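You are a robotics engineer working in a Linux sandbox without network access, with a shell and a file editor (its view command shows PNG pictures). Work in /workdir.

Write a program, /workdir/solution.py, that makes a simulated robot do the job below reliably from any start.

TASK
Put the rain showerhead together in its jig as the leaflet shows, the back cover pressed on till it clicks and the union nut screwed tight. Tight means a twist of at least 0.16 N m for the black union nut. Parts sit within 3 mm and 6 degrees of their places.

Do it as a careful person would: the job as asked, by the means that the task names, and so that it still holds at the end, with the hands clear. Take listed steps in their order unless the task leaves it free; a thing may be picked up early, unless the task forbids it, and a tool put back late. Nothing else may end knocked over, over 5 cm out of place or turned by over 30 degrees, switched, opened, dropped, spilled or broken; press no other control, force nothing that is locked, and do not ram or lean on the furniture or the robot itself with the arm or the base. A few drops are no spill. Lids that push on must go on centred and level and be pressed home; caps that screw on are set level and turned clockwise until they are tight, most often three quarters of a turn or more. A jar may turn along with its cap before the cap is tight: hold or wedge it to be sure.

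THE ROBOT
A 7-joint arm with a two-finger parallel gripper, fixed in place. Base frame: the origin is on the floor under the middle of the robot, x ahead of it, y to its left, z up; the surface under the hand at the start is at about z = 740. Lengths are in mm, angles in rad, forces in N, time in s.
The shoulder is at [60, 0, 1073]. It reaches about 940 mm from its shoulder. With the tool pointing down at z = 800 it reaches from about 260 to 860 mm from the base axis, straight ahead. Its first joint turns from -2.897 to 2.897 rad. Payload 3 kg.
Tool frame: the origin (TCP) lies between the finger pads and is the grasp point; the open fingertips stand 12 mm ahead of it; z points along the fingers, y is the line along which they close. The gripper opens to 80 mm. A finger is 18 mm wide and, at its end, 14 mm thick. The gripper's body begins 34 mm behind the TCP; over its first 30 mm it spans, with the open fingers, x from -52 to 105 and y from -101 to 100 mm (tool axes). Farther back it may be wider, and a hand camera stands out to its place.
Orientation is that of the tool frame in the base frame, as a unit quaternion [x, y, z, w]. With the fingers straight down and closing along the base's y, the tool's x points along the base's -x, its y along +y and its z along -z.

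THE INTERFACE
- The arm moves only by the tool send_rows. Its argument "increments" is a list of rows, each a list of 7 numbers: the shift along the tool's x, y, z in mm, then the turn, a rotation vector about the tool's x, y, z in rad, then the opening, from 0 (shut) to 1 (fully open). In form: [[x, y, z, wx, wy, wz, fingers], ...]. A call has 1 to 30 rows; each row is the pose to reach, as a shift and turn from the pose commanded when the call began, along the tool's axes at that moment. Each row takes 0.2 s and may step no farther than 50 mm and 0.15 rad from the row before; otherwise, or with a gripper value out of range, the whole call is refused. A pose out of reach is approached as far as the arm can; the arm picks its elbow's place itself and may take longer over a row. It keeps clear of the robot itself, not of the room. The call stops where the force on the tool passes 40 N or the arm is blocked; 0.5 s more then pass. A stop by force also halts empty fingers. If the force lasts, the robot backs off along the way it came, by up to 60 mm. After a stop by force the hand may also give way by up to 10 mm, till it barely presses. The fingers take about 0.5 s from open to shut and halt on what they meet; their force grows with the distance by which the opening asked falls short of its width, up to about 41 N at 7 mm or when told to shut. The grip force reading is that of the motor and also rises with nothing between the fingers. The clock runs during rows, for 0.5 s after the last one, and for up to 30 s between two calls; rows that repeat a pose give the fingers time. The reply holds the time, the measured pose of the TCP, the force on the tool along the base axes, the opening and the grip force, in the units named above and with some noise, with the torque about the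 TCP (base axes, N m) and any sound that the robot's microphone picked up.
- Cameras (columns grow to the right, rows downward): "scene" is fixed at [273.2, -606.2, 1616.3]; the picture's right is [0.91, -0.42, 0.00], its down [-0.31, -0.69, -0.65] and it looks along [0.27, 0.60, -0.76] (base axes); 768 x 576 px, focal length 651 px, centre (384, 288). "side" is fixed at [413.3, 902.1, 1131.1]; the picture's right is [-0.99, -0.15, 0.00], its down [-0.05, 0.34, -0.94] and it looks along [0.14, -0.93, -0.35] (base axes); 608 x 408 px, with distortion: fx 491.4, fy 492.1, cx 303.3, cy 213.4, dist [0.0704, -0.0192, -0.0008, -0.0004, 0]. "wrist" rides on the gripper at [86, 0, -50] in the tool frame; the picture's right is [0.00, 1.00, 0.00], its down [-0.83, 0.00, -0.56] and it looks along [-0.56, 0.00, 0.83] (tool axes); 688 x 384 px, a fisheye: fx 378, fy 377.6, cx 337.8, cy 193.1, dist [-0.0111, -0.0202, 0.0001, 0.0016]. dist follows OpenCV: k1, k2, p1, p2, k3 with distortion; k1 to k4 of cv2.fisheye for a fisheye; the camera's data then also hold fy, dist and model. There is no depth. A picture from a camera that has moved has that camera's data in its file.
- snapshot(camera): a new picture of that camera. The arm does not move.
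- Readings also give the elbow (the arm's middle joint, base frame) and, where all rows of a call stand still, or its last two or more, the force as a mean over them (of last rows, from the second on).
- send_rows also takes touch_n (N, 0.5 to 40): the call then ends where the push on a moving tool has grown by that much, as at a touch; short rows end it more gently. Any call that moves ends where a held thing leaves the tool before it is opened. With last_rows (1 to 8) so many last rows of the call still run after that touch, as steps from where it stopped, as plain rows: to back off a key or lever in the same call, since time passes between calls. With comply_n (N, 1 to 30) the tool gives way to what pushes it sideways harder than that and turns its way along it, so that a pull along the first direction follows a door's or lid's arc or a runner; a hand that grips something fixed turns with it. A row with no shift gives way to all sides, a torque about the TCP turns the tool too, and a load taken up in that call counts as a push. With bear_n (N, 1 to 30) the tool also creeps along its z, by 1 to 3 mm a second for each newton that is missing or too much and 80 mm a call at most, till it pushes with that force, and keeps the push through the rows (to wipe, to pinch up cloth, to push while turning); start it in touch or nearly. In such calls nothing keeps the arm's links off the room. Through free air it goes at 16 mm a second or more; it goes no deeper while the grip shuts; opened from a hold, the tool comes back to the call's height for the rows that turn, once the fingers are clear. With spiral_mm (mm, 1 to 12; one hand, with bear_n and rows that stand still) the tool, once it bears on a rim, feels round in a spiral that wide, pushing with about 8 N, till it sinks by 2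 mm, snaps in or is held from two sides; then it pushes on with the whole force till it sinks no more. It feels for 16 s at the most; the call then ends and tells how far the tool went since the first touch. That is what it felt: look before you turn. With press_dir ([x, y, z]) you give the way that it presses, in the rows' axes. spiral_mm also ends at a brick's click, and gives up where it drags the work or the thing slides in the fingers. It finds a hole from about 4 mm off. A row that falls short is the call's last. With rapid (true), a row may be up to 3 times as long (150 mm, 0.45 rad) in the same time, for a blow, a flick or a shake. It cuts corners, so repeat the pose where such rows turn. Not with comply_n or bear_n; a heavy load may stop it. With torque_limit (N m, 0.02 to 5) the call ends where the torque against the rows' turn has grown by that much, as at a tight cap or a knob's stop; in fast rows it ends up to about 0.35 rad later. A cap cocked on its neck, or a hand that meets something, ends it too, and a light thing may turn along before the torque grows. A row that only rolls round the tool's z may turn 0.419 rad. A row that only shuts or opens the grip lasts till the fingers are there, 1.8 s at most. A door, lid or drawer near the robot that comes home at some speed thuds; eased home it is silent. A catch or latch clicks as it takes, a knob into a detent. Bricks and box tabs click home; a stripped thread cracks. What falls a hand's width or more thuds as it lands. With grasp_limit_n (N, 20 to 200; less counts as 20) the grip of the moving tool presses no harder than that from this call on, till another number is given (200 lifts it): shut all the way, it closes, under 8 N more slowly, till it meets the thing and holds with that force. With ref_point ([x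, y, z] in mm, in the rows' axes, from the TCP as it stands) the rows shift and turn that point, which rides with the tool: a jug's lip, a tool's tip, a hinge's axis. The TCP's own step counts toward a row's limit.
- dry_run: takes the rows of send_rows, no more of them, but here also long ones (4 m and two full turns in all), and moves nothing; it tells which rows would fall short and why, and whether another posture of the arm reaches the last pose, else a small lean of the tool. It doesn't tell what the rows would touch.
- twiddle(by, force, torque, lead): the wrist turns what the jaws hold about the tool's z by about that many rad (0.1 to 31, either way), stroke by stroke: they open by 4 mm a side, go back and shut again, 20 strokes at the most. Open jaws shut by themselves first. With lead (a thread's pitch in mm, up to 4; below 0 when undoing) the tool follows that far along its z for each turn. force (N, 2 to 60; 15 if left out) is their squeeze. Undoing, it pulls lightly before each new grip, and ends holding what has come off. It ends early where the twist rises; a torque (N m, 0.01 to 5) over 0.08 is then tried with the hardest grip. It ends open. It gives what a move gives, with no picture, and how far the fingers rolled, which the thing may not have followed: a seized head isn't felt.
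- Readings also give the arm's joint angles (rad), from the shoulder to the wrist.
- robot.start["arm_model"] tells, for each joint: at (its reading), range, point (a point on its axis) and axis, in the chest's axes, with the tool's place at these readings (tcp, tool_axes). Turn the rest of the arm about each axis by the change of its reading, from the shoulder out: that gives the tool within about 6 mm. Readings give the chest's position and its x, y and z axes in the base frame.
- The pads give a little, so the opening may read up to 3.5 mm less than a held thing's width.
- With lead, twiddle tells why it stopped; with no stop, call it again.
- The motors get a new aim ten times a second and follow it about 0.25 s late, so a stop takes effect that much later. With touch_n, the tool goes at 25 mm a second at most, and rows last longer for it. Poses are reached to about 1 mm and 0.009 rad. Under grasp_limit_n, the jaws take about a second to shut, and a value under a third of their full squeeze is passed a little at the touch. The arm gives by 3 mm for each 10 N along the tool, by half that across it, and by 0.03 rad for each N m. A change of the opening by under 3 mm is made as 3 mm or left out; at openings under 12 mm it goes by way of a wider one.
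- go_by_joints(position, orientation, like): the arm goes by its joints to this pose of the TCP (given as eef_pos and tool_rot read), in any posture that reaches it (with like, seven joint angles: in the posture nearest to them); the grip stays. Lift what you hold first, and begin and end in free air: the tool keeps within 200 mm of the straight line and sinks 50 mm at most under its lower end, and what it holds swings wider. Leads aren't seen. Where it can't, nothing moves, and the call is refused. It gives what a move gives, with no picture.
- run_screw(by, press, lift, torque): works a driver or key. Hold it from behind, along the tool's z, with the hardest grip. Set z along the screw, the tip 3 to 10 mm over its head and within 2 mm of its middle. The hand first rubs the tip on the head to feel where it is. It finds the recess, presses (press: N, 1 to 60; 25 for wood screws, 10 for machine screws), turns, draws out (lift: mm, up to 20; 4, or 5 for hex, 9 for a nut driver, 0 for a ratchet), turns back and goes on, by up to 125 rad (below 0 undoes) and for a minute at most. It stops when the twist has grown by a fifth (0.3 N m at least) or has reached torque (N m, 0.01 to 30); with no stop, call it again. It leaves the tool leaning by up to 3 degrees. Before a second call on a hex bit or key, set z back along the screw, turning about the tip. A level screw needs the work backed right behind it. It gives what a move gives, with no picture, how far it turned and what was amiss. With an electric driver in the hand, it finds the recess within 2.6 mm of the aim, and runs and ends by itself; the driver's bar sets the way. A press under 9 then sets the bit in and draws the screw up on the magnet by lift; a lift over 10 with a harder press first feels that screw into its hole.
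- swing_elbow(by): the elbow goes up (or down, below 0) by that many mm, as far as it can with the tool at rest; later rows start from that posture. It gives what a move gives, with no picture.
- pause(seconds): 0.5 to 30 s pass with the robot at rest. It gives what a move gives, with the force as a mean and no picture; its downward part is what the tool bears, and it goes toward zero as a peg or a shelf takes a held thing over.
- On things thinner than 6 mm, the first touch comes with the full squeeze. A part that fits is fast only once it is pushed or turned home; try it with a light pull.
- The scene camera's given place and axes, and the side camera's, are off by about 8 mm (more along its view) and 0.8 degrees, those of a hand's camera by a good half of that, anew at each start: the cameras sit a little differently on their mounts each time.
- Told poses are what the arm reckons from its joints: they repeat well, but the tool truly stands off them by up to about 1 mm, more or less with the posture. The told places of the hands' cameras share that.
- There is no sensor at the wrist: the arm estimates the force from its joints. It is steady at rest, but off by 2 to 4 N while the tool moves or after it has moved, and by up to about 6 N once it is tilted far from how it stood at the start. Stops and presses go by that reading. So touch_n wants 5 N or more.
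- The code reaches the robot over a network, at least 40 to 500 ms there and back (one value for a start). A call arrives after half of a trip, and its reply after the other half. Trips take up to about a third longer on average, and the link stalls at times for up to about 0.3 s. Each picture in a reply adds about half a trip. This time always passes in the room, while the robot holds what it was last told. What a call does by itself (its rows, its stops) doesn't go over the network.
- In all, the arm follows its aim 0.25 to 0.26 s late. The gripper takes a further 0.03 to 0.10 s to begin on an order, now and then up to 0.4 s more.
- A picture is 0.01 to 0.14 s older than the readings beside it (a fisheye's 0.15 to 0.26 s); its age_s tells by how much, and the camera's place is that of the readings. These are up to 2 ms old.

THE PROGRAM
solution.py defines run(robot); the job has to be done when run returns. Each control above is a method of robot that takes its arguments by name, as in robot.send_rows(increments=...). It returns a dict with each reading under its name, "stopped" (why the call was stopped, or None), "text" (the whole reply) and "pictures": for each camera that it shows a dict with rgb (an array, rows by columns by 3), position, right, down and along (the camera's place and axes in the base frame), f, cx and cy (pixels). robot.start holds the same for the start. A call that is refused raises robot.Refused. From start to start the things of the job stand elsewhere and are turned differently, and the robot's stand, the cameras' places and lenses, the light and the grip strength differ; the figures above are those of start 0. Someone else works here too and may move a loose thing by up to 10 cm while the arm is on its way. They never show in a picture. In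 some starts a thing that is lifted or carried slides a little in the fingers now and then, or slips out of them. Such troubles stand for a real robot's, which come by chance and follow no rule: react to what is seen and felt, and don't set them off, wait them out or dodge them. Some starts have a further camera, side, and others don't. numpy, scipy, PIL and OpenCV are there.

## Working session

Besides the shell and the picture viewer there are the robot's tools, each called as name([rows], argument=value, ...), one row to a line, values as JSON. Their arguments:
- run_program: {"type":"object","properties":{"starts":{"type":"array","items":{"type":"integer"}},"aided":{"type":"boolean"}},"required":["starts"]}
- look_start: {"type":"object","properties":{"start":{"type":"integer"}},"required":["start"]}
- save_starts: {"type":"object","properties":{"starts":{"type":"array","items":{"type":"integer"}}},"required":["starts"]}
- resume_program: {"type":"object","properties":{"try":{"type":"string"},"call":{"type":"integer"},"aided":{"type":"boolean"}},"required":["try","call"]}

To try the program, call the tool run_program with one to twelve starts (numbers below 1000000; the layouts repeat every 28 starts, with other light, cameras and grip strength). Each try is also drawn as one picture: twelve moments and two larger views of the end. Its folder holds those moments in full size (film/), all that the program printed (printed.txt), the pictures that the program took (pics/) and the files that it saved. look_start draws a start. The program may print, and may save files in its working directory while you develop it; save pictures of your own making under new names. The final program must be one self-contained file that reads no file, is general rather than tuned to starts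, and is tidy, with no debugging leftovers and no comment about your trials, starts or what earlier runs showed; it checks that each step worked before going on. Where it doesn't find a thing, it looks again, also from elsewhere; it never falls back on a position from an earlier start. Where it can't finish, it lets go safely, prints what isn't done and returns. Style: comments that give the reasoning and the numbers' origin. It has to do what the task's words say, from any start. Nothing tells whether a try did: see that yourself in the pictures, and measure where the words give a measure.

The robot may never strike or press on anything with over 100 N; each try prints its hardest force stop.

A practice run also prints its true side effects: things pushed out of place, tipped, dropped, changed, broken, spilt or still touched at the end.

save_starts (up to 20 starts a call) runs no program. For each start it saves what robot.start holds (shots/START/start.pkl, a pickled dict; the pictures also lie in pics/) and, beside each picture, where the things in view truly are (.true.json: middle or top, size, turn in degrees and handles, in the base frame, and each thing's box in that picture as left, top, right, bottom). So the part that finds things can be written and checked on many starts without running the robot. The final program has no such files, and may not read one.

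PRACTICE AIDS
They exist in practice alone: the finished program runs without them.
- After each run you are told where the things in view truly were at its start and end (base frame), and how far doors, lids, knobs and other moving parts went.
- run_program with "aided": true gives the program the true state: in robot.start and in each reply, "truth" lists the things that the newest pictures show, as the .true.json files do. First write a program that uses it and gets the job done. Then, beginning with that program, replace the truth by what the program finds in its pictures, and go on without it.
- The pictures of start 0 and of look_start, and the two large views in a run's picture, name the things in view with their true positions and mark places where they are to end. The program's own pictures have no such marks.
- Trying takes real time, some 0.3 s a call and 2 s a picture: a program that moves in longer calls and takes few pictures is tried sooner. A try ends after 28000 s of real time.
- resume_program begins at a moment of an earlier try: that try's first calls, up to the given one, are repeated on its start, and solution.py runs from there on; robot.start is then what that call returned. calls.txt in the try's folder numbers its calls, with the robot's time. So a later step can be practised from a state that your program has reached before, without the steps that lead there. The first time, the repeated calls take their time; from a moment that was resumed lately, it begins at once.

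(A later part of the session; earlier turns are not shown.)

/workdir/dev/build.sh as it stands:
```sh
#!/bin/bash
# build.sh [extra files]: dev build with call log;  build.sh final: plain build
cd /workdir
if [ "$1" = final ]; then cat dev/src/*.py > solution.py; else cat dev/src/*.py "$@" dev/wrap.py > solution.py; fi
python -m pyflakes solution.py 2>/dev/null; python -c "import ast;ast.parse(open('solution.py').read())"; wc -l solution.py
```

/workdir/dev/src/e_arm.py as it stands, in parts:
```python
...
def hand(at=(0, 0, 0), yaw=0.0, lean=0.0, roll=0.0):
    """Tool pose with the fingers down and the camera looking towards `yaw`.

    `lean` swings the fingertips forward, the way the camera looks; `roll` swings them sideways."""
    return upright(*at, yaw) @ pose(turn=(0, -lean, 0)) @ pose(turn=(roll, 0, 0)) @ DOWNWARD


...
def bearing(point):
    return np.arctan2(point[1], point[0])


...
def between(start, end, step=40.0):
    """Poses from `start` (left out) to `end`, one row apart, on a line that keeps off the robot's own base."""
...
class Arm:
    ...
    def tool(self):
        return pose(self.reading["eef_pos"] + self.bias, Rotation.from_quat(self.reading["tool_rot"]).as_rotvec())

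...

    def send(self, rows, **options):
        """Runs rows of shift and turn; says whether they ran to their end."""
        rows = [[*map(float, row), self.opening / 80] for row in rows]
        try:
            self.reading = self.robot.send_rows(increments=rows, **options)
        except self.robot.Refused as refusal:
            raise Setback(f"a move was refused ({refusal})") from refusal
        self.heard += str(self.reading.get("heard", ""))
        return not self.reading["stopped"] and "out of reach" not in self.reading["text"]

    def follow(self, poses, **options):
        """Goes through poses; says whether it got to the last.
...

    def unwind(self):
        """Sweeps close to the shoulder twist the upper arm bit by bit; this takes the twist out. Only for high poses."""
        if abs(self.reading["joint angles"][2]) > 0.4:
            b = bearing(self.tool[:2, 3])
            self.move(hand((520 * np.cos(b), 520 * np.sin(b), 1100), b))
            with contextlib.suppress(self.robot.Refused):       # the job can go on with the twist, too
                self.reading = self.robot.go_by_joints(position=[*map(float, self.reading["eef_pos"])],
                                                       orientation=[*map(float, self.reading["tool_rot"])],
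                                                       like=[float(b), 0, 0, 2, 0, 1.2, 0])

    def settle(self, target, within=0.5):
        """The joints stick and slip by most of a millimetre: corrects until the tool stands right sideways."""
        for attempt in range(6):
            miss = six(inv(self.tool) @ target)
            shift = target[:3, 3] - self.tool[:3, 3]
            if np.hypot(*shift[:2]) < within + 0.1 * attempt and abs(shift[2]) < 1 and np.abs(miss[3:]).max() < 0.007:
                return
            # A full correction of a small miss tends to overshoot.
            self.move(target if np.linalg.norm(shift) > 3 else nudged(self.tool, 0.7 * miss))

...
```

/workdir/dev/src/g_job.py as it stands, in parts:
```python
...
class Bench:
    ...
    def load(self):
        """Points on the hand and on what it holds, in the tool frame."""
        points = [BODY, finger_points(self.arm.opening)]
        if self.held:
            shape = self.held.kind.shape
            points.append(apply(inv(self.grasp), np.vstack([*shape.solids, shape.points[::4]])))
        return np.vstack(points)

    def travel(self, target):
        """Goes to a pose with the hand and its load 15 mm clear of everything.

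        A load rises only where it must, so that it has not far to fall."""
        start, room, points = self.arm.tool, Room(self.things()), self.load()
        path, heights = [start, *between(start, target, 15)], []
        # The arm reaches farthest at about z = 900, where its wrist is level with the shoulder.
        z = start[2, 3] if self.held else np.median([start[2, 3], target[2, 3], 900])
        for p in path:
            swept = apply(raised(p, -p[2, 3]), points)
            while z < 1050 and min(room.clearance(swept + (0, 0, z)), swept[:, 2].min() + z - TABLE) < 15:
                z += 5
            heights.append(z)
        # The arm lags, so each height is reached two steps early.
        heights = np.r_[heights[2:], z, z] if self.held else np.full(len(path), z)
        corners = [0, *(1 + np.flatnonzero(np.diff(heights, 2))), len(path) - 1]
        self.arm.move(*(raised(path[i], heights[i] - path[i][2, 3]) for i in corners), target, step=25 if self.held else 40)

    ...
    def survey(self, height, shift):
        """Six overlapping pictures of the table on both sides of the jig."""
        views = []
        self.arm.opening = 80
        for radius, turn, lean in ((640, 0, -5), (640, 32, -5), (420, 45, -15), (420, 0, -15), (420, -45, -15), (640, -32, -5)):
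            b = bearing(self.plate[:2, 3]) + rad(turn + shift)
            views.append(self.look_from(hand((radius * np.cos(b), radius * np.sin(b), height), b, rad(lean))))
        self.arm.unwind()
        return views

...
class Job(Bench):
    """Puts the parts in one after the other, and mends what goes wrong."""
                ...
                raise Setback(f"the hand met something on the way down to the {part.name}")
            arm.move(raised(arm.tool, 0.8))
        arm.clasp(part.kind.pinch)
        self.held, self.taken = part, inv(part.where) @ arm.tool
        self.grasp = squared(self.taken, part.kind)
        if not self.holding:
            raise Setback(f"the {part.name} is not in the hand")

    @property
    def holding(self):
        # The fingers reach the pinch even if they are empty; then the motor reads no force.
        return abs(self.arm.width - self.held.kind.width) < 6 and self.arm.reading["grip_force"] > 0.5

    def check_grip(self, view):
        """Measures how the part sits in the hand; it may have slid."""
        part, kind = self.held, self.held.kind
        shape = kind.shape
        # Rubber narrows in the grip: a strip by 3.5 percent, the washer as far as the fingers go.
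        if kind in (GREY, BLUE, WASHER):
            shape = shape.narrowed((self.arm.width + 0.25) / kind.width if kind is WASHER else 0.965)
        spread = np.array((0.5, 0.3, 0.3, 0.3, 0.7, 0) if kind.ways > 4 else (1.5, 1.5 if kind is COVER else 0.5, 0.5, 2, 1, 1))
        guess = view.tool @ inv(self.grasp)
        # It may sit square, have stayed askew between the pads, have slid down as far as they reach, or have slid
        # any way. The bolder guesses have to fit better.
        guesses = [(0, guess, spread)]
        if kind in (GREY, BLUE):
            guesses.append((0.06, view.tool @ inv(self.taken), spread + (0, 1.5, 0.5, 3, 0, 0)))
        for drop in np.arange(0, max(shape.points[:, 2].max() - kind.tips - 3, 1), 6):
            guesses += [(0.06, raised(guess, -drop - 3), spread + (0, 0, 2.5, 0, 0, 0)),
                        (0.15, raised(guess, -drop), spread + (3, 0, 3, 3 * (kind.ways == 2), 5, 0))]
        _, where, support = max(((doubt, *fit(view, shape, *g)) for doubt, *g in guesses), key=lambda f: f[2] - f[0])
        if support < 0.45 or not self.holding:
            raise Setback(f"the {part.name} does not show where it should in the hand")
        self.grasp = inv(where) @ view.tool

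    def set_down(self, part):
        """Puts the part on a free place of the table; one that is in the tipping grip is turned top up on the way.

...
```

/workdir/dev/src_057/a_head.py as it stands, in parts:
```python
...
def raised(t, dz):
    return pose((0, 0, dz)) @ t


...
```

```bash
cd /workdir/dev && rm -rf src_065 && cp -r src src_065 && python - <<'E'
def sub(f,a,b):
    s=open(f).read(); assert s.count(a)==1,(f,a,s.count(a)); open(f,'w').write(s.replace(a,b))
s=open('src/e_arm.py').read()
a=s.index('    def unwind(self'); b=s.index('    def settle(self')
s=s[:a]+'''    @property
    def wound(self):
        """How far the upper arm is twisted, from the posture in which the elbow is highest."""
        return abs(self.reading["joint angles"][2])

    def raise_elbow(self):
        """Takes out most of the upper arm's twist, with the tool at rest."""
        with contextlib.suppress(self.robot.Refused):       # the job can go on with the twist, too
            self.note(self.robot.swing_elbow(by=150))

    def unwind(self):
        """Takes out any twist by a move of the joints, in which the tool may stray; so it first goes high over the table."""
        b = bearing(self.tool[:2, 3])
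        for target in (raised(self.tool, max(0, 920 - self.tool[2, 3])), hand((520 * np.cos(b), 520 * np.sin(b), 1100), b)):
            self.follow(between(self.tool, target))
        if self.tool[2, 3] > 1000:
            with contextlib.suppress(self.robot.Refused):
                self.note(self.robot.go_by_joints(position=[*map(float, self.reading["eef_pos"])],
                                                  orientation=[*map(float, self.reading["tool_rot"])],
                                                  like=[float(b), 0, 0, 2, 0, 1.2, 0]))

'''+s[b:]
open('src/e_arm.py','w').write(s)
sub('src/e_arm.py','''    def send(self, rows, **options):''','''    def note(self, reply):
        self.reading = reply
        self.heard += str(reply.get("heard", ""))

    def send(self, rows, **options):''')
sub('src/e_arm.py','''            self.reading = self.robot.send_rows(increments=rows, **options)
''','''            self.note(self.robot.send_rows(increments=rows, **options))
''')
sub('src/e_arm.py','''from refusal
        self.heard += str(self.reading.get("heard", ""))
''','''from refusal
''')
sub('src/g_job.py','''    def travel(self, target):
        """Goes to a pose with the hand and its load 15 mm clear of everything.

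        A load rises only where it must, so that it has not far to fall."""
''','''    def keep_posture(self):
        """Each roll of the hand also twists the upper arm. At a quarter turn the arm can tip over into its mirror image,
        in which the first joint meets its stop. A load goes high for this only after a move has failed."""
        if self.arm.wound > 1.35 and (self.upset or not self.held):
            self.arm.unwind()
        elif 0.6 < self.arm.wound < np.pi / 2:
            self.arm.raise_elbow()

    def travel(self, target):
        """Goes to a pose with the hand and its load 15 mm clear of everything.

        A load rises only where it must, so that it has not far to fall."""
        self.keep_posture()
''')
sub('src/g_job.py','''        self.arm.unwind()
        return views''','''        if self.arm.wound > 0.4:        # sweeps this close to the shoulder twist the upper arm most
            self.arm.unwind()
        return views''')
E
cat > /tmp/x.py <<'E'

def run(robot):
    job = Job(robot); arm = job.arm
    def show(t):
        r = arm.reading; print(t, 't%.0f' % r['time'], np.round(r['joint angles'], 1).tolist(), r['eef_pos'], r['stopped'] or '')
    show('first')
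    job.keep_posture(); show('kept')
    job.travel(hand((661, -383, 880), -0.2)); show('back')
E
./build.sh /tmp/x.py
```

```text
1733 solution.py
```

resume_program(try="065_start87", call=151, aided=true)

```text
start 87: the program ran to its end; ended at 324 s after 4 calls; force stops 0; side effects: none; picture: runs/068_start87/film.png
truly, at the start (base frame, mm): grey nozzle strip middle [383.0, 139.0, 747.0], turned 100.0 degrees; blue nozzle strip middle [452.0, -35.0, 747.0], turned 94.0 degrees; blue nozzle strip middle [666.0, 104.0, 747.0], turned -90.0 degrees; grey nozzle strip middle [716.0, 116.0, 747.0], turned -86.0 degrees; white water spreader middle [627.0, 318.0, 745.0], turned -132.0 degrees; green flow limiter middle [487.0, -192.0, 746.0], turned -129.0 degrees; red strainer washer middle [528.0, -405.0, 745.0], turned -70.0 degrees; chrome ball joint middle [767.0, -525.0, 762.0], turned 114.0 degrees; shower back cover middle [661.0, -383.0, 766.0], turned -11.0 degrees; black union nut middle [631.0, -566.0, 754.0], turned -18.0 degrees
truly, at the end (base frame, mm): grey nozzle strip middle [707.0, -144.0, 761.0], turned 90.0 degrees; blue nozzle strip middle [619.0, -144.0, 761.0], turned 90.0 degrees; blue nozzle strip middle [668.0, -144.0, 761.0], turned -90.0 degrees; grey nozzle strip middle [580.0, -144.0, 761.0], turned -90.0 degrees; white water spreader middle [643.0, -144.0, 774.0], turned 90.0 degrees; green flow limiter middle [487.0, -192.0, 746.0], turned -129.0 degrees; red strainer washer middle [528.0, -405.0, 745.0], turned -70.0 degrees; chrome ball joint middle [767.0, -525.0, 762.0], turned 114.0 degrees; shower back cover middle [661.0, -383.0, 766.0], turned -11.0 degrees; black union nut middle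 [631.0, -566.0, 754.0], turned -18.0 degrees; shower face plate middle [644.0, -144.0, 764.0], turned -90.0 degrees; showerhead leaflet middle [905.0, -17.0, 873.0], turned -83.0 degrees
first t313 [-2.9, -1.5, 1.6, 1.4, 1.5, 1.6, -0.9] [661.3, -383.4, 881.5] 
kept t320 [-0.7, -0.3, 0.1, 2.3, 0.0, 1.1, -0.1] [450.1, -261.1, 1099.1] 
back t324 [-0.6, 0.7, 0.1, 1.5, -0.1, 0.9, -0.3] [661.1, -382.3, 879.1]
```

```bash
cd /workdir/dev && ./build.sh
```

```text
1725 solution.py
```

run_program(starts=[87,66,64], aided=true)

```text
start 87: the program ran to its end; ended at 672 s after 349 calls; force stops 0; side effects: none; picture: runs/069_start87/film.png
truly, at the start (base frame, mm): grey nozzle strip middle [383.0, 139.0, 747.0], turned 100.0 degrees; blue nozzle strip middle [452.0, -35.0, 747.0], turned 94.0 degrees; blue nozzle strip middle [666.0, 104.0, 747.0], turned -90.0 degrees; grey nozzle strip middle [716.0, 116.0, 747.0], turned -86.0 degrees; white water spreader middle [627.0, 318.0, 745.0], turned -132.0 degrees; green flow limiter middle [487.0, -192.0, 746.0], turned -129.0 degrees; red strainer washer middle [528.0, -405.0, 745.0], turned -70.0 degrees; chrome ball joint middle [767.0, -525.0, 762.0], turned 114.0 degrees; shower back cover middle [661.0, -383.0, 766.0], turned -11.0 degrees; black union nut middle [631.0, -566.0, 754.0], turned -18.0 degrees
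truly, at the end (base frame, mm): grey nozzle strip middle [706.0, -144.0, 761.0], turned 90.0 degrees; blue nozzle strip middle [619.0, -144.0, 761.0], turned 90.0 degrees; blue nozzle strip middle [667.0, -144.0, 761.0], turned -90.0 degrees; grey nozzle strip middle [580.0, -144.0, 761.0], turned -90.0 degrees; white water spreader middle [643.0, -144.0, 774.0], turned 90.0 degrees; green flow limiter middle [643.0, -144.0, 792.0], turned -133.0 degrees; red strainer washer middle [643.0, -143.0, 803.0], turned -42.0 degrees; chrome ball joint middle [643.0, -144.0, 830.0], turned -4.0 degrees; shower back cover middle [643.0, -144.0, 788.0], turned 0.0 degrees; black union nut middle [643.0, -144.0, 817.0], turned 41.0 degrees; shower face plate middle [643.0, -144.0, 764.0], turned -90.0 degrees; showerhead leaflet middle [905.0, -17.0, 873.0], turned -83.0 degrees
The showerhead is together and its nut is tight.

start 66: the program ran to its end; ended at 803 s after 389 calls; force stops 1, the hardest at 40 N; side effects: none; picture: runs/069_start66/film.png
truly, at the start (base frame, mm): grey nozzle strip middle [432.0, -25.0, 747.0], turned -106.0 degrees; blue nozzle strip middle [672.0, 283.0, 747.0], turned -79.0 degrees; blue nozzle strip middle [534.0, 118.0, 747.0], turned 8.0 degrees; grey nozzle strip middle [461.0, 204.0, 747.0], turned 165.0 degrees; white water spreader middle [451.0, 337.0, 745.0], turned -70.0 degrees; green flow limiter middle [438.0, -269.0, 746.0], turned 164.0 degrees; red strainer washer middle [599.0, -168.0, 745.0], turned -101.0 degrees; chrome ball joint middle [709.0, -293.0, 762.0], turned -145.0 degrees; shower back cover middle [879.0, -294.0, 766.0], turned -84.0 degrees; black union nut middle [446.0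, -172.0, 754.0], turned -60.0 degrees; shower face plate middle [643.0, -44.0, 764.0], turned -90.0 degrees
truly, at the end (base frame, mm): grey nozzle strip middle [580.0, -44.0, 761.0], turned -90.0 degrees; blue nozzle strip middle [619.0, -44.0, 761.0], turned -90.0 degrees; blue nozzle strip middle [667.0, -44.0, 761.0], turned 90.0 degrees; grey nozzle strip middle [706.0, -44.0, 761.0], turned -90.0 degrees; white water spreader middle [643.0, -44.0, 774.0], turned -90.0 degrees; green flow limiter middle [643.0, -44.0, 792.0], turned -166.0 degrees; red strainer washer middle [643.0, -43.0, 803.0], turned -177.0 degrees; chrome ball joint middle [643.0, -44.0, 830.0], turned -130.0 degrees; shower back cover middle [643.0, -44.0, 788.0], turned -90.0 degrees; black union nut middle [643.0, -44.0, 817.0], turned -57.0 degrees; shower face plate middle [643.0, -44.0, 764.0], turned -90.0 degrees; showerhead leaflet middle [912.0, 146.0, 873.0], turned -79.0 degrees
Setback: the arm did not get through (stopped in row 20: the held thing left the tool; the commanded pose is now the measured one).
The showerhead is together and its nut is tight.

start 64: the program ran to its end; ended at 737 s after 362 calls; force stops 0; side effects: none; picture: runs/069_start64/film.png
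truly, at the start (base frame, mm): grey nozzle strip middle [449.0, 217.0, 747.0], turned -151.0 degrees; blue nozzle strip middle [443.0, -77.0, 747.0], turned 118.0 degrees; blue nozzle strip middle [602.0, 135.0, 747.0], turned -85.0 degrees; grey nozzle strip middle [711.0, 163.0, 747.0], turned 140.0 degrees; white water spreader middle [652.0, 317.0, 745.0], turned 116.0 degrees; green flow limiter middle [527.0, 61.0, 746.0], turned 75.0 degrees; red strainer washer middle [484.0, -204.0, 745.0], turned -58.0 degrees; chrome ball joint middle [689.0, -220.0, 762.0], turned -83.0 degrees; shower back cover middle [648.0, -420.0, 766.0], turned 130.0 degrees; black union nut middle [369.0, -273.0, 754.0], turned -176.0 degrees; shower face plate middle [643.0, -94.0, 764.0], turned -90.0 degrees
truly, at the end (base frame, mm): grey nozzle strip middle [706.0, -94.0, 761.0], turned -90.0 degrees; blue nozzle strip middle [619.0, -94.0, 761.0], turned -90.0 degrees; blue nozzle strip middle [667.0, -94.0, 761.0], turned -90.0 degrees; grey nozzle strip middle [580.0, -94.0, 761.0], turned -90.0 degrees; white water spreader middle [643.0, -94.0, 774.0], turned 90.0 degrees; green flow limiter middle [643.0, -94.0, 792.0], turned 105.0 degrees; red strainer washer middle [643.0, -94.0, 803.0], turned -53.0 degrees; chrome ball joint middle [643.0, -94.0, 830.0], turned -127.0 degrees; shower back cover middle [643.0, -94.0, 788.0], turned 180.0 degrees; black union nut middle [643.0, -94.0, 817.0], turned -147.0 degrees; shower face plate middle [643.0, -94.0, 764.0], turned -90.0 degrees; showerhead leaflet middle [945.0, -32.0, 873.0], turned -91.0 degrees
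The showerhead is together and its nut is tight.
```

```bash
cd /workdir/dev; grep -n "STOP" ../runs/069_start66/dev.txt | grep -v "changed by\|torque" | cut -c1-220; python - <<'E'
import pickle,glob,numpy as np
for d in sorted(glob.glob('/workdir/runs/069*/log.pkl')):
    J=[];N=[];dp=[];p=None
    with open(d,'rb') as f:
        try:
            while 1:
                n,kw,r=pickle.load(f); N.append(n)
                if 'joint angles' in r:
                    if n=='swing_elbow': dp.append(np.linalg.norm(np.subtract(r['eef_pos'],p)))
                    J.append(r['joint angles']); p=r['eef_pos']
        except EOFError: pass
    J=np.array(J)[32:]
    print(d.split('/')[3],'j3 %.2f..%.2f'%(J[:,2].min(),J[:,2].max()),'j7 %.2f..%.2f'%(J[:,6].min(),J[:,6].max()),'swings',N.count('swing_elbow'),'max shift %.1f'%max(dp or [0]),'gbj',N.count('go_by_joints'))
E
```

```text
168:   132 t=291 move<travel<put n=20  p=[599.3, 44.6, 800.0] F=[-1.7, 2.8, -0.1] Mz=0.02 w=0.0/34.8  STOP stopped in row 20: the held thing left the tool; the commanded pose is now the measured on 
280:   210 t=437 grip<clasp<take n=4 {'grasp_limit_n': 200} p=[438.8, -269.7, 757.8] F=[-1.6, 0.1, 0.2] Mz=0.08 w=17.7/48.1  STOP stopped in row 4: the force on the tool passed its limit at 40 N (the readings are from af
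069_start64 j3 -0.39..0.80 j7 -3.11..1.46 swings 4 max shift 0.4 gbj 1
069_start66 j3 -0.64..0.75 j7 -3.16..1.32 swings 6 max shift 1.1 gbj 1
069_start87 j3 -0.80..0.87 j7 -3.27..1.20 swings 4 max shift 1.1 gbj 0
```

```bash
cd /workdir/dev && ./build.sh final && wc -l /workdir/solution.py && python -c "import ast;ast.parse(open('/workdir/solution.py').read());print('ok')" && grep -n -i -E "pickle|open\(|truth|debug|TODO|start [0-9]|trial" /workdir/solution.py | head; ls /workdir | head -30; ls /workdir/runs 2>/dev/null | tail -5
```

```text
1621 solution.py
1621 /workdir/solution.py
ok
dev
pics
runs
shots
solution.py
start0
067_start87
068_start87
069_start64
069_start66
069_start87
```

run_program(starts=[89,90,91,92,93,95,96,97,98,115])

```text
start 89: the program ran to its end; ended at 728 s after 388 calls; force stops 0; side effects: none; picture: runs/070_start89/film.png
truly, at the start (base frame, mm): grey nozzle strip middle [313.0, 597.0, 747.0], turned -127.0 degrees; blue nozzle strip middle [241.0, 436.0, 747.0], turned 48.0 degrees; blue nozzle strip middle [431.0, 610.0, 747.0], turned 45.0 degrees; grey nozzle strip middle [362.0, 723.0, 747.0], turned -50.0 degrees; white water spreader middle [201.0, 705.0, 745.0], turned 33.0 degrees; green flow limiter middle [358.0, 431.0, 746.0], turned -140.0 degrees; red strainer washer middle [478.0, 229.0, 745.0], turned -43.0 degrees; chrome ball joint middle [696.0, 138.0, 762.0], turned -153.0 degrees; shower back cover middle [713.0, 299.0, 766.0], turned 45.0 degrees; black union nut middle [677.0, 495.0, 754.0], turned -14.0 degrees; shower face plate middle [486.0, 494.0, 764.0], turned -45.0 degrees
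truly, at the end (base frame, mm): grey nozzle strip middle [531.0, 539.0, 761.0], turned -45.0 degrees; blue nozzle strip middle [503.0, 511.0, 761.0], turned 135.0 degrees; blue nozzle strip middle [469.0, 477.0, 761.0], turned 135.0 degrees; grey nozzle strip middle [441.0, 450.0, 761.0], turned -45.0 degrees; white water spreader middle [486.0, 495.0, 774.0], turned -45.0 degrees; green flow limiter middle [486.0, 494.0, 792.0], turned -114.0 degrees; red strainer washer middle [486.0, 494.0, 803.0], turned -13.0 degrees; chrome ball joint middle [486.0, 495.0, 830.0], turned -115.0 degrees; shower back cover middle [486.0, 494.0, 788.0], turned 45.0 degrees; black union nut middle [486.0, 494.0, 817.0], turned 16.0 degrees; shower face plate middle [486.0, 494.0, 764.0], turned -45.0 degrees; showerhead leaflet middle [642.0, 766.0, 873.0], turned -39.0 degrees
Setback: the arm did not get through (stopped in row 12: the held thing left the tool; the commanded pose is now the measured one).
Setback: the arm did not get through (stopped in row 7: the held thing left the tool; the commanded pose is now the measured one).
The showerhead is together and its nut is tight.

start 90: the program ran to its end; ended at 631 s after 340 calls; force stops 0; side effects: none; picture: runs/070_start90/film.png
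truly, at the start (base frame, mm): grey nozzle strip middle [475.0, 231.0, 747.0], turned -101.0 degrees; blue nozzle strip middle [669.0, 367.0, 747.0], turned -87.0 degrees; blue nozzle strip middle [602.0, 390.0, 747.0], turned -93.0 degrees; grey nozzle strip middle [784.0, 435.0, 747.0], turned -91.0 degrees; white water spreader middle [475.0, 547.0, 745.0], turned -94.0 degrees; green flow limiter middle [540.0, -30.0, 746.0], turned 66.0 degrees; red strainer washer middle [775.0, -269.0, 745.0], turned 154.0 degrees; chrome ball joint middle [549.0, -269.0, 762.0], turned -92.0 degrees; shower back cover middle [691.0, -129.0, 767.0], turned -87.0 degrees; black union nut middle [539.0, -117.0, 754.0], turned -3.0 degrees; shower face plate middle [643.0, 106.0, 764.0], turned -90.0 degrees
truly, at the end (base frame, mm): grey nozzle strip middle [706.0, 106.0, 761.0], turned -90.0 degrees; blue nozzle strip middle [667.0, 106.0, 761.0], turned -90.0 degrees; blue nozzle strip middle [619.0, 106.0, 761.0], turned -90.0 degrees; grey nozzle strip middle [580.0, 106.0, 761.0], turned -90.0 degrees; white water spreader middle [643.0, 106.0, 774.0], turned -90.0 degrees; green flow limiter middle [643.0, 106.0, 792.0], turned 30.0 degrees; red strainer washer middle [643.0, 106.0, 803.0], turned -173.0 degrees; chrome ball joint middle [643.0, 106.0, 830.0], turned -61.0 degrees; shower back cover middle [643.0, 106.0, 788.0], turned -90.0 degrees; black union nut middle [643.0, 106.0, 817.0], turned 14.0 degrees; shower face plate middle [643.0, 106.0, 764.0], turned -90.0 degrees; showerhead leaflet middle [956.0, 201.0, 873.0], turned -90.0 degrees
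The showerhead is together and its nut is tight.

start 91: the program ran to its end; ended at 624 s after 345 calls; force stops 0; side effects: none; picture: runs/070_start91/film.png
truly, at the start (base frame, mm): grey nozzle strip middle [411.0, 269.0, 747.0], turned 98.0 degrees; blue nozzle strip middle [661.0, 262.0, 747.0], turned 83.0 degrees; blue nozzle strip middle [567.0, 228.0, 747.0], turned -79.0 degrees; grey nozzle strip middle [736.0, 397.0, 747.0], turned 164.0 degrees; white water spreader middle [437.0, 94.0, 745.0], turned -38.0 degrees; green flow limiter middle [674.0, 133.0, 746.0], turned -21.0 degrees; red strainer washer middle [794.0, -101.0, 745.0], turned 124.0 degrees; chrome ball joint middle [652.0, -183.0, 762.0], turned 17.0 degrees; shower back cover middle [732.0, -313.0, 767.0], turned -94.0 degrees; black union nut middle [532.0, -234.0, 754.0], turned -172.0 degrees; shower face plate middle [643.0, -44.0, 764.0], turned -90.0 degrees
truly, at the end (base frame, mm): grey nozzle strip middle [706.0, -44.0, 761.0], turned 90.0 degrees; blue nozzle strip middle [619.0, -44.0, 761.0], turned 90.0 degrees; blue nozzle strip middle [667.0, -44.0, 761.0], turned -90.0 degrees; grey nozzle strip middle [580.0, -43.0, 761.0], turned -90.0 degrees; white water spreader middle [643.0, -44.0, 774.0], turned -91.0 degrees; green flow limiter middle [643.0, -44.0, 792.0], turned -67.0 degrees; red strainer washer middle [643.0, -44.0, 803.0], turned 127.0 degrees; chrome ball joint middle [643.0, -44.0, 830.0], turned 30.0 degrees; shower back cover middle [643.0, -44.0, 788.0], turned -90.0 degrees; black union nut middle [643.0, -44.0, 817.0], turned -156.0 degrees; shower face plate middle [643.0, -44.0, 764.0], turned -90.0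 degrees; showerhead leaflet middle [962.0, 24.0, 873.0], turned -92.0 degrees
The showerhead is together and its nut is tight.

start 92: the program ran to its end; ended at 639 s after 354 calls; force stops 0; side effects: none; picture: runs/070_start92/film.png
truly, at the start (base frame, mm): grey nozzle strip middle [449.0, 217.0, 747.0], turned -151.0 degrees; blue nozzle strip middle [443.0, -77.0, 747.0], turned 118.0 degrees; blue nozzle strip middle [602.0, 135.0, 747.0], turned -85.0 degrees; grey nozzle strip middle [711.0, 163.0, 747.0], turned 140.0 degrees; white water spreader middle [652.0, 317.0, 745.0], turned 116.0 degrees; green flow limiter middle [527.0, 61.0, 746.0], turned 75.0 degrees; red strainer washer middle [484.0, -204.0, 745.0], turned -58.0 degrees; chrome ball joint middle [689.0, -220.0, 762.0], turned -83.0 degrees; shower back cover middle [648.0, -420.0, 766.0], turned 130.0 degrees; black union nut middle [369.0, -273.0, 754.0], turned -176.0 degrees
truly, at the end (base frame, mm): grey nozzle strip middle [706.0, -94.0, 761.0], turned -90.0 degrees; blue nozzle strip middle [618.0, -94.0, 761.0], turned -90.0 degrees; blue nozzle strip middle [666.0, -93.0, 761.0], turned -90.0 degrees; grey nozzle strip middle [580.0, -94.0, 761.0], turned -90.0 degrees; white water spreader middle [643.0, -93.0, 774.0], turned 90.0 degrees; green flow limiter middle [643.0, -94.0, 792.0], turned 106.0 degrees; red strainer washer middle [642.0, -94.0, 803.0], turned -48.0 degrees; chrome ball joint middle [643.0, -93.0, 830.0], turned -120.0 degrees; shower back cover middle [643.0, -94.0, 788.0], turned -180.0 degrees; black union nut middle [643.0, -94.0, 817.0], turned -150.0 degrees; shower face plate middle [643.0, -94.0, 764.0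], turned -90.0 degrees; showerhead leaflet middle [945.0, -32.0, 873.0], turned -91.0 degrees
The showerhead is together and its nut is tight.

start 93: the program ran to its end; ended at 693 s after 347 calls; force stops 0; side effects: none; picture: runs/070_start93/film.png
truly, at the start (base frame, mm): grey nozzle strip middle [212.0, 490.0, 747.0], turned 174.0 degrees; blue nozzle strip middle [262.0, 733.0, 747.0], turned 30.0 degrees; blue nozzle strip middle [349.0, 563.0, 747.0], turned -66.0 degrees; grey nozzle strip middle [396.0, 355.0, 747.0], turned 109.0 degrees; white water spreader middle [288.0, 671.0, 745.0], turned -45.0 degrees; green flow limiter middle [641.0, 198.0, 746.0], turned -10.0 degrees; red strainer washer middle [496.0, 167.0, 745.0], turned -52.0 degrees; chrome ball joint middle [674.0, 146.0, 762.0], turned 1.0 degrees; shower back cover middle [823.0, 294.0, 767.0], turned -67.0 degrees; black union nut middle [519.0, 246.0, 754.0], turned -142.0 degrees
truly, at the end (base frame, mm): grey nozzle strip middle [601.0, 468.0, 761.0], turned 135.0 degrees; blue nozzle strip middle [540.0, 407.0, 761.0], turned 135.0 degrees; blue nozzle strip middle [574.0, 440.0, 761.0], turned -45.0 degrees; grey nozzle strip middle [512.0, 379.0, 761.0], turned 135.0 degrees; white water spreader middle [557.0, 423.0, 774.0], turned -45.0 degrees; green flow limiter middle [557.0, 423.0, 792.0], turned -41.0 degrees; red strainer washer middle [556.0, 423.0, 803.0], turned -43.0 degrees; chrome ball joint middle [557.0, 423.0, 830.0], turned 31.0 degrees; shower back cover middle [557.0, 423.0, 788.0], turned -45.0 degrees; black union nut middle [557.0, 423.0, 817.0], turned -127.0 degrees; shower face plate middle [557.0, 423.0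, 764.0], turned -45.0 degrees; showerhead leaflet middle [628.0, 678.0, 873.0], turned -39.0 degrees
The showerhead is together and its nut is tight.

start 95: the program ran to its end; ended at 796 s after 381 calls; force stops 0; side effects: none; picture: runs/070_start95/film.png
truly, at the start (base frame, mm): grey nozzle strip middle [641.0, 360.0, 747.0], turned 1.0 degrees; blue nozzle strip middle [670.0, 65.0, 747.0], turned 93.0 degrees; blue nozzle strip middle [462.0, -86.0, 747.0], turned 105.0 degrees; grey nozzle strip middle [769.0, 59.0, 747.0], turned 75.0 degrees; white water spreader middle [820.0, 193.0, 745.0], turned 98.0 degrees; green flow limiter middle [589.0, -293.0, 746.0], turned 159.0 degrees; red strainer washer middle [789.0, -253.0, 745.0], turned 85.0 degrees; chrome ball joint middle [489.0, -429.0, 762.0], turned 99.0 degrees; shower back cover middle [644.0, -437.0, 766.0], turned -170.0 degrees; black union nut middle [497.0, -331.0, 754.0], turned 166.0 degrees
truly, at the end (base frame, mm): grey nozzle strip middle [706.0, -145.0, 761.0], turned 90.0 degrees; blue nozzle strip middle [667.0, -144.0, 761.0], turned 90.0 degrees; blue nozzle strip middle [619.0, -144.0, 761.0], turned -90.0 degrees; grey nozzle strip middle [580.0, -144.0, 761.0], turned 90.0 degrees; white water spreader middle [643.0, -144.0, 774.0], turned 90.0 degrees; green flow limiter middle [643.0, -144.0, 792.0], turned 99.0 degrees; chrome ball joint middle [643.0, -144.0, 830.0], turned 129.0 degrees; shower back cover middle [643.0, -144.0, 788.0], turned 180.0 degrees; black union nut middle [643.0, -144.0, 817.0], turned -164.0 degrees; shower face plate middle [643.0, -144.0, 764.0], turned -90.0 degrees; showerhead leaflet middle [938.0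, -108.0, 873.0], turned -88.0 degrees
The showerhead is together and its nut is tight.

start 96: the program ran to its end; ended at 629 s after 351 calls; force stops 0; side effects: none; picture: runs/070_start96/film.png
truly, at the start (base frame, mm): grey nozzle strip middle [539.0, 177.0, 747.0], turned -84.0 degrees; blue nozzle strip middle [734.0, 266.0, 747.0], turned -97.0 degrees; blue nozzle strip middle [634.0, 211.0, 747.0], turned -119.0 degrees; grey nozzle strip middle [430.0, 112.0, 747.0], turned 63.0 degrees; white water spreader middle [598.0, 328.0, 745.0], turned -89.0 degrees; green flow limiter middle [563.0, -296.0, 746.0], turned -42.0 degrees; red strainer washer middle [573.0, -374.0, 745.0], turned -9.0 degrees; chrome ball joint middle [809.0, -125.0, 762.0], turned 0.0 degrees; shower back cover middle [791.0, -303.0, 767.0], turned -87.0 degrees; black union nut middle [560.0, -225.0, 754.0], turned -45.0 degrees; shower face plate middle [643.0, -44.0, 764.0], turned -90.0 degrees
truly, at the end (base frame, mm): grey nozzle strip middle [580.0, -44.0, 761.0], turned -90.0 degrees; blue nozzle strip middle [619.0, -44.0, 761.0], turned -90.0 degrees; blue nozzle strip middle [668.0, -44.0, 761.0], turned -90.0 degrees; grey nozzle strip middle [706.0, -44.0, 761.0], turned 90.0 degrees; white water spreader middle [644.0, -44.0, 774.0], turned -90.0 degrees; green flow limiter middle [643.0, -44.0, 792.0], turned -29.0 degrees; red strainer washer middle [644.0, -44.0, 803.0], turned 26.0 degrees; chrome ball joint middle [643.0, -44.0, 830.0], turned 105.0 degrees; shower back cover middle [643.0, -44.0, 788.0], turned -90.0 degrees; black union nut middle [643.0, -44.0, 817.0], turned -31.0 degrees; shower face plate middle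 [643.0, -44.0, 764.0], turned -90.0 degrees; showerhead leaflet middle [890.0, 124.0, 873.0], turned -89.0 degrees
The showerhead is together and its nut is tight.

start 97: the program ran to its end; ended at 667 s after 363 calls; force stops 0; side effects: none; picture: runs/070_start97/film.png
truly, at the start (base frame, mm): grey nozzle strip middle [794.0, 106.0, 747.0], turned -87.0 degrees; blue nozzle strip middle [567.0, 330.0, 747.0], turned -149.0 degrees; blue nozzle strip middle [613.0, 167.0, 747.0], turned -110.0 degrees; grey nozzle strip middle [728.0, 197.0, 747.0], turned -78.0 degrees; white water spreader middle [434.0, 74.0, 745.0], turned 173.0 degrees; green flow limiter middle [505.0, -196.0, 746.0], turned -4.0 degrees; red strainer washer middle [792.0, -76.0, 745.0], turned 156.0 degrees; chrome ball joint middle [442.0, -293.0, 762.0], turned -6.0 degrees; shower back cover middle [701.0, -304.0, 766.0], turned 85.0 degrees; black union nut middle [462.0, -412.0, 754.0], turned 149.0 degrees
truly, at the end (base frame, mm): grey nozzle strip middle [580.0, -45.0, 761.0], turned 90.0 degrees; blue nozzle strip middle [667.0, -44.0, 761.0], turned -90.0 degrees; blue nozzle strip middle [619.0, -44.0, 761.0], turned -90.0 degrees; grey nozzle strip middle [706.0, -44.0, 761.0], turned -90.0 degrees; white water spreader middle [643.0, -44.0, 774.0], turned 90.0 degrees; green flow limiter middle [643.0, -44.0, 792.0], turned 9.0 degrees; red strainer washer middle [643.0, -44.0, 803.0], turned 171.0 degrees; chrome ball joint middle [643.0, -44.0, 830.0], turned 31.0 degrees; shower back cover middle [643.0, -44.0, 788.0], turned 90.0 degrees; black union nut middle [643.0, -44.0, 817.0], turned 179.0 degrees; shower face plate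 middle [643.0, -44.0, 764.0], turned -90.0 degrees; showerhead leaflet middle [944.0, -73.0, 873.0], turned -91.0 degrees
Setback: the ball joint is not in the hand.
The showerhead is together and its nut is tight.

start 98: the program ran to its end; ended at 701 s after 374 calls; force stops 0; side effects: none; picture: runs/070_start98/film.png
truly, at the start (base frame, mm): grey nozzle strip middle [525.0, 85.0, 747.0], turned -63.0 degrees; blue nozzle strip middle [771.0, 127.0, 747.0], turned 74.0 degrees; blue nozzle strip middle [425.0, -102.0, 747.0], turned -79.0 degrees; grey nozzle strip middle [649.0, 92.0, 747.0], turned -99.0 degrees; white water spreader middle [574.0, 283.0, 745.0], turned 43.0 degrees; green flow limiter middle [526.0, -354.0, 746.0], turned 69.0 degrees; red strainer washer middle [490.0, -151.0, 745.0], turned -86.0 degrees; chrome ball joint middle [416.0, -310.0, 762.0], turned -39.0 degrees; shower back cover middle [707.0, -378.0, 766.0], turned -83.0 degrees; black union nut middle [552.0, -497.0, 754.0], turned 10.0 degrees; shower face plate middle [643.0, -144.0, 764.0], turned -90.0 degrees
truly, at the end (base frame, mm): grey nozzle strip middle [580.0, -144.0, 761.0], turned -90.0 degrees; blue nozzle strip middle [619.0, -144.0, 761.0], turned 90.0 degrees; blue nozzle strip middle [667.0, -144.0, 761.0], turned 90.0 degrees; grey nozzle strip middle [706.0, -144.0, 761.0], turned -90.0 degrees; white water spreader middle [643.0, -144.0, 774.0], turned -90.0 degrees; green flow limiter middle [643.0, -144.0, 792.0], turned 94.0 degrees; red strainer washer middle [643.0, -144.0, 803.0], turned -63.0 degrees; chrome ball joint middle [643.0, -144.0, 830.0], turned -8.0 degrees; shower back cover middle [643.0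, -144.0, 788.0], turned -90.0 degrees; black union nut middle [643.0, -144.0, 817.0], turned 39.0 degrees; shower face plate middle [643.0, -144.0, 764.0], turned -90.0 degrees; showerhead leaflet middle [936.0, -134.0, 873.0], turned -95.0 degrees
The showerhead is together and its nut is tight.

start 115: the program ran to its end; ended at 722 s after 353 calls; force stops 0; side effects: none; picture: runs/070_start115/film.png
truly, at the start (base frame, mm): grey nozzle strip middle [383.0, 139.0, 747.0], turned 100.0 degrees; blue nozzle strip middle [452.0, -35.0, 747.0], turned 94.0 degrees; blue nozzle strip middle [666.0, 104.0, 747.0], turned -90.0 degrees; grey nozzle strip middle [716.0, 116.0, 747.0], turned -86.0 degrees; white water spreader middle [627.0, 318.0, 745.0], turned -132.0 degrees; green flow limiter middle [487.0, -192.0, 746.0], turned -129.0 degrees; red strainer washer middle [528.0, -405.0, 745.0], turned -70.0 degrees; chrome ball joint middle [767.0, -525.0, 762.0], turned 114.0 degrees; shower back cover middle [661.0, -383.0, 766.0], turned -11.0 degrees; black union nut middle [631.0, -566.0, 754.0], turned -18.0 degrees; shower face plate middle [643.0, -144.0, 764.0], turned -90.0 degrees
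truly, at the end (base frame, mm): grey nozzle strip middle [706.0, -144.0, 761.0], turned 90.0 degrees; blue nozzle strip middle [619.0, -144.0, 761.0], turned 90.0 degrees; blue nozzle strip middle [667.0, -144.0, 761.0], turned -90.0 degrees; grey nozzle strip middle [580.0, -143.0, 761.0], turned -90.0 degrees; white water spreader middle [643.0, -144.0, 774.0], turned 90.0 degrees; green flow limiter middle [643.0, -144.0, 792.0], turned -114.0 degrees; red strainer washer middle [643.0, -144.0, 803.0], turned -45.0 degrees; chrome ball joint middle [643.0, -144.0, 830.0], turned 158.0 degrees; shower back cover middle [643.0, -144.0, 788.0], turned 0.0 degrees; black union nut middle [643.0, -144.0, 817.0], turned 42.0 degrees; shower face plate middle [643.0, -144.0, 764.0], turned -90.0 degrees; showerhead leaflet middle [905.0, -17.0, 873.0], turned -83.0 degrees
The showerhead is together and its nut is tight.
```

```bash
cd /workdir/runs; ls 070_start95 070_start95/film; ls 070_start95/pics | grep png | tail -30; echo; cat 070_start89/printed.txt | tail; echo; cat 070_start97/printed.txt | tail; grep -n -i -E "click|thud|crack" 070_start95/calls.txt | head
```

```text
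070_start95:
calls.txt
film
film.png
pics
printed.txt
solution.py

070_start95/film:
00_0s.png
01_26s.png
02_56s.png
03_125s.png
04_159s.png
05_202s.png
06_253s.png
07_315s.png
08_394s.png
09_547s.png
10_675s.png
11_796s.png
101_wrist.png
109_wrist.png
112_wrist.png
115_wrist.png
123_wrist.png
131_wrist.png
133_wrist.png
135_wrist.png
143_wrist.png
151_wrist.png
153_wrist.png
156_wrist.png
164_wrist.png
170_wrist.png
190_wrist.png
192_wrist.png
200_wrist.png
206_wrist.png
213_wrist.png
215_wrist.png
224_wrist.png
230_wrist.png
237_wrist.png
239_wrist.png
246_wrist.png
253_wrist.png
255_wrist.png
257_wrist.png
265_wrist.png
271_wrist.png

Setback: the arm did not get through (stopped in row 12: the held thing left the tool; the commanded pose is now the measured one).
Setback: the arm did not get through (stopped in row 7: the held thing left the tool; the commanded pose is now the measured one).
The showerhead is together and its nut is tight.

Setback: the ball joint is not in the hand.
The showerhead is together and its nut is tight.
```

View /workdir/runs/070_start95/film.png

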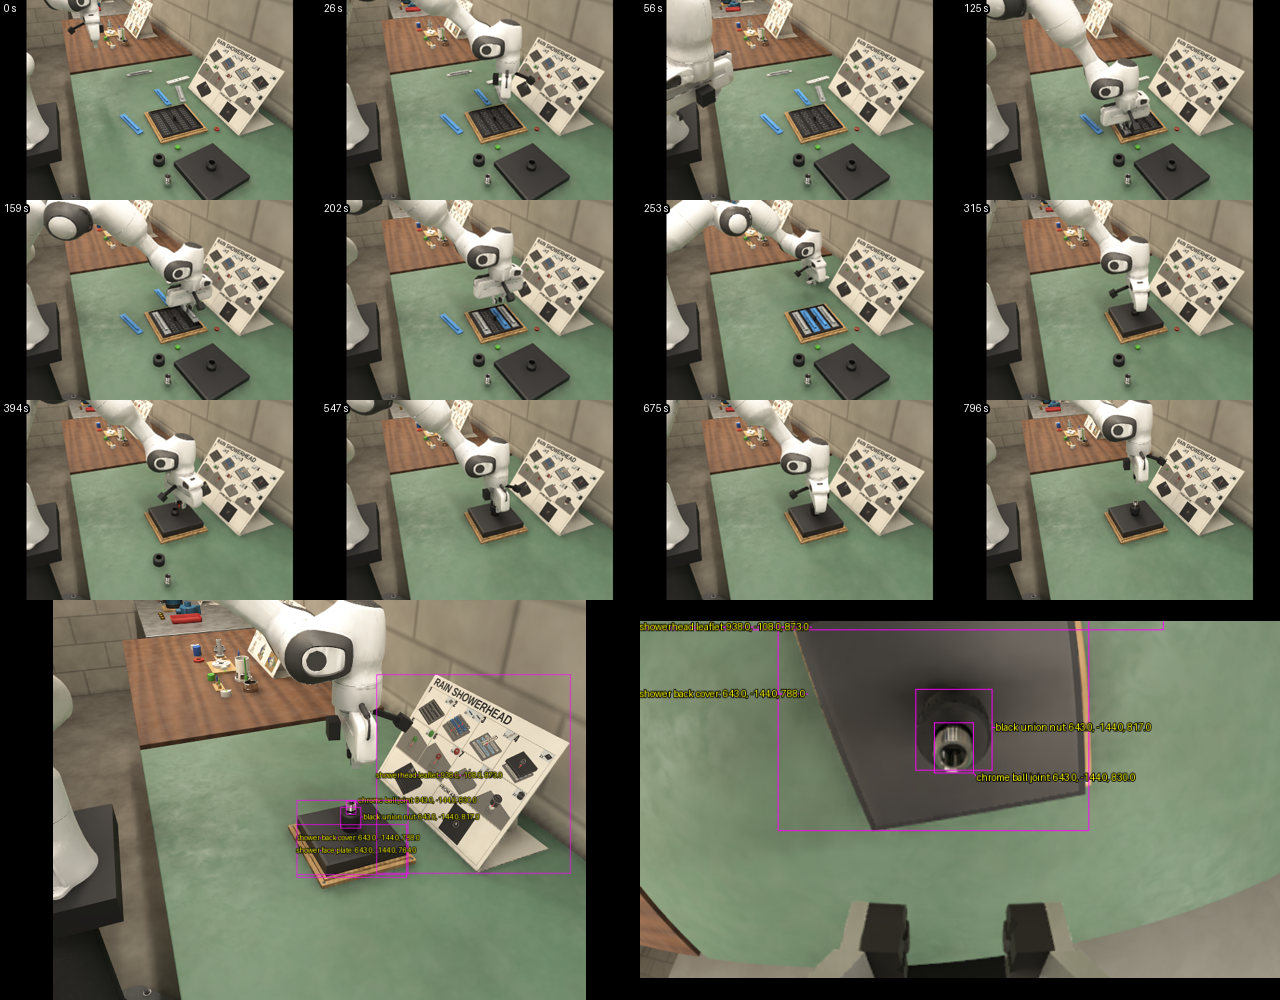

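```bash
cd /workdir/runs; python - <<'E'
from PIL import Image, ImageDraw
ims=[]
for n in (206,213,224,230,237,253):
    im=Image.open(f'070_start95/pics/{n}_wrist.png').convert('RGB'); ImageDraw.Draw(im).text((5,5),str(n),fill=(255,255,0)); ims.append(im)
W,H=ims[0].size
M=Image.new('RGB',(2*W,3*H))
for i,im in enumerate(ims): M.paste(im,((i%2)*W,(i//2)*H))
M.save('/workdir/dev/neck95.png')
ims=[]
for s in (89,90,91,92,93,95,96,97,98,115):
    im=Image.open(f'070_start{s}/film.png').convert('RGB').crop((53,600,586,1000)).resize((400,300)); ImageDraw.Draw(im).text((5,5),str(s),fill=(255,255,0)); ims.append(im)
M=Image.new('RGB',(1600,900))
for i,im in enumerate(ims): M.paste(im,((i%4)*400,(i//4)*300))
M.save('/workdir/dev/ends070.png')
E
head -c 1500 070_start97/calls.txt; echo; grep -n -i "left the tool" 070_start*/calls.txt | cut -c1-250
```

```text
1 1.4 s send_rows
2 1.5 s snapshot
3 7.5 s send_rows
4 7.6 s snapshot
5 11.4 s send_rows
6 11.6 s snapshot
7 15.4 s send_rows
8 15.5 s snapshot
9 19.4 s send_rows
10 19.5 s snapshot
11 23.4 s send_rows
12 23.5 s snapshot
13 26.0 s send_rows
14 26.1 s snapshot
15 27.7 s swing_elbow
16 32.4 s send_rows
17 35.8 s send_rows
18 35.9 s snapshot
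19 39.4 s send_rows
20 39.5 s snapshot
21 42.7 s send_rows
22 42.8 s snapshot
23 46.3 s send_rows
24 46.4 s snapshot
25 50.0 s send_rows
26 50.1 s snapshot
27 51.5 s swing_elbow
28 54.6 s send_rows
29 54.7 s snapshot
30 55.6 s send_rows
31 57.0 s send_rows
32 58.8 s go_by_joints
33 93.4 s send_rows
34 95.2 s send_rows
35 95.4 s snapshot
36 97.7 s send_rows
37 97.8 s snapshot
38 99.2 s send_rows
39 101.4 s send_rows
40 103.2 s send_rows
41 104.7 s send_rows
42 109.4 s send_rows
43 113.6 s send_rows
44 113.7 s snapshot
45 115.2 s send_rows
46 116.2 s send_rows
47 118.1 s send_rows
48 119.1 s send_rows
49 120.8 s send_rows
50 122.4 s send_rows
51 124.2 s swing_elbow
52 126.5 s send_rows
53 126.6 s snapshot
54 130.2 s send_rows
55 130.3 s snapshot
56 132.7 s send_rows
57 132.8 s snapshot
58 134.2 s send_rows
59 136.4 s send_rows
60 138.3 s send_rows
61 139.7 s send_rows
62 144.0 s send_rows
63 144.1 s snapshot
64 145.6 s send_rows
65 146.7 s send_rows
66 148.7 s send_rows
67 150.0 s send_rows
68 151.4 s send_rows
69 153.0 s send_rows
70 155.1 s send_rows
71 155.2 s snapshot
72 159.2 s send_rows
73 159.3 s snapshot
74 161.6 s send_rows
75 161.7 s
```

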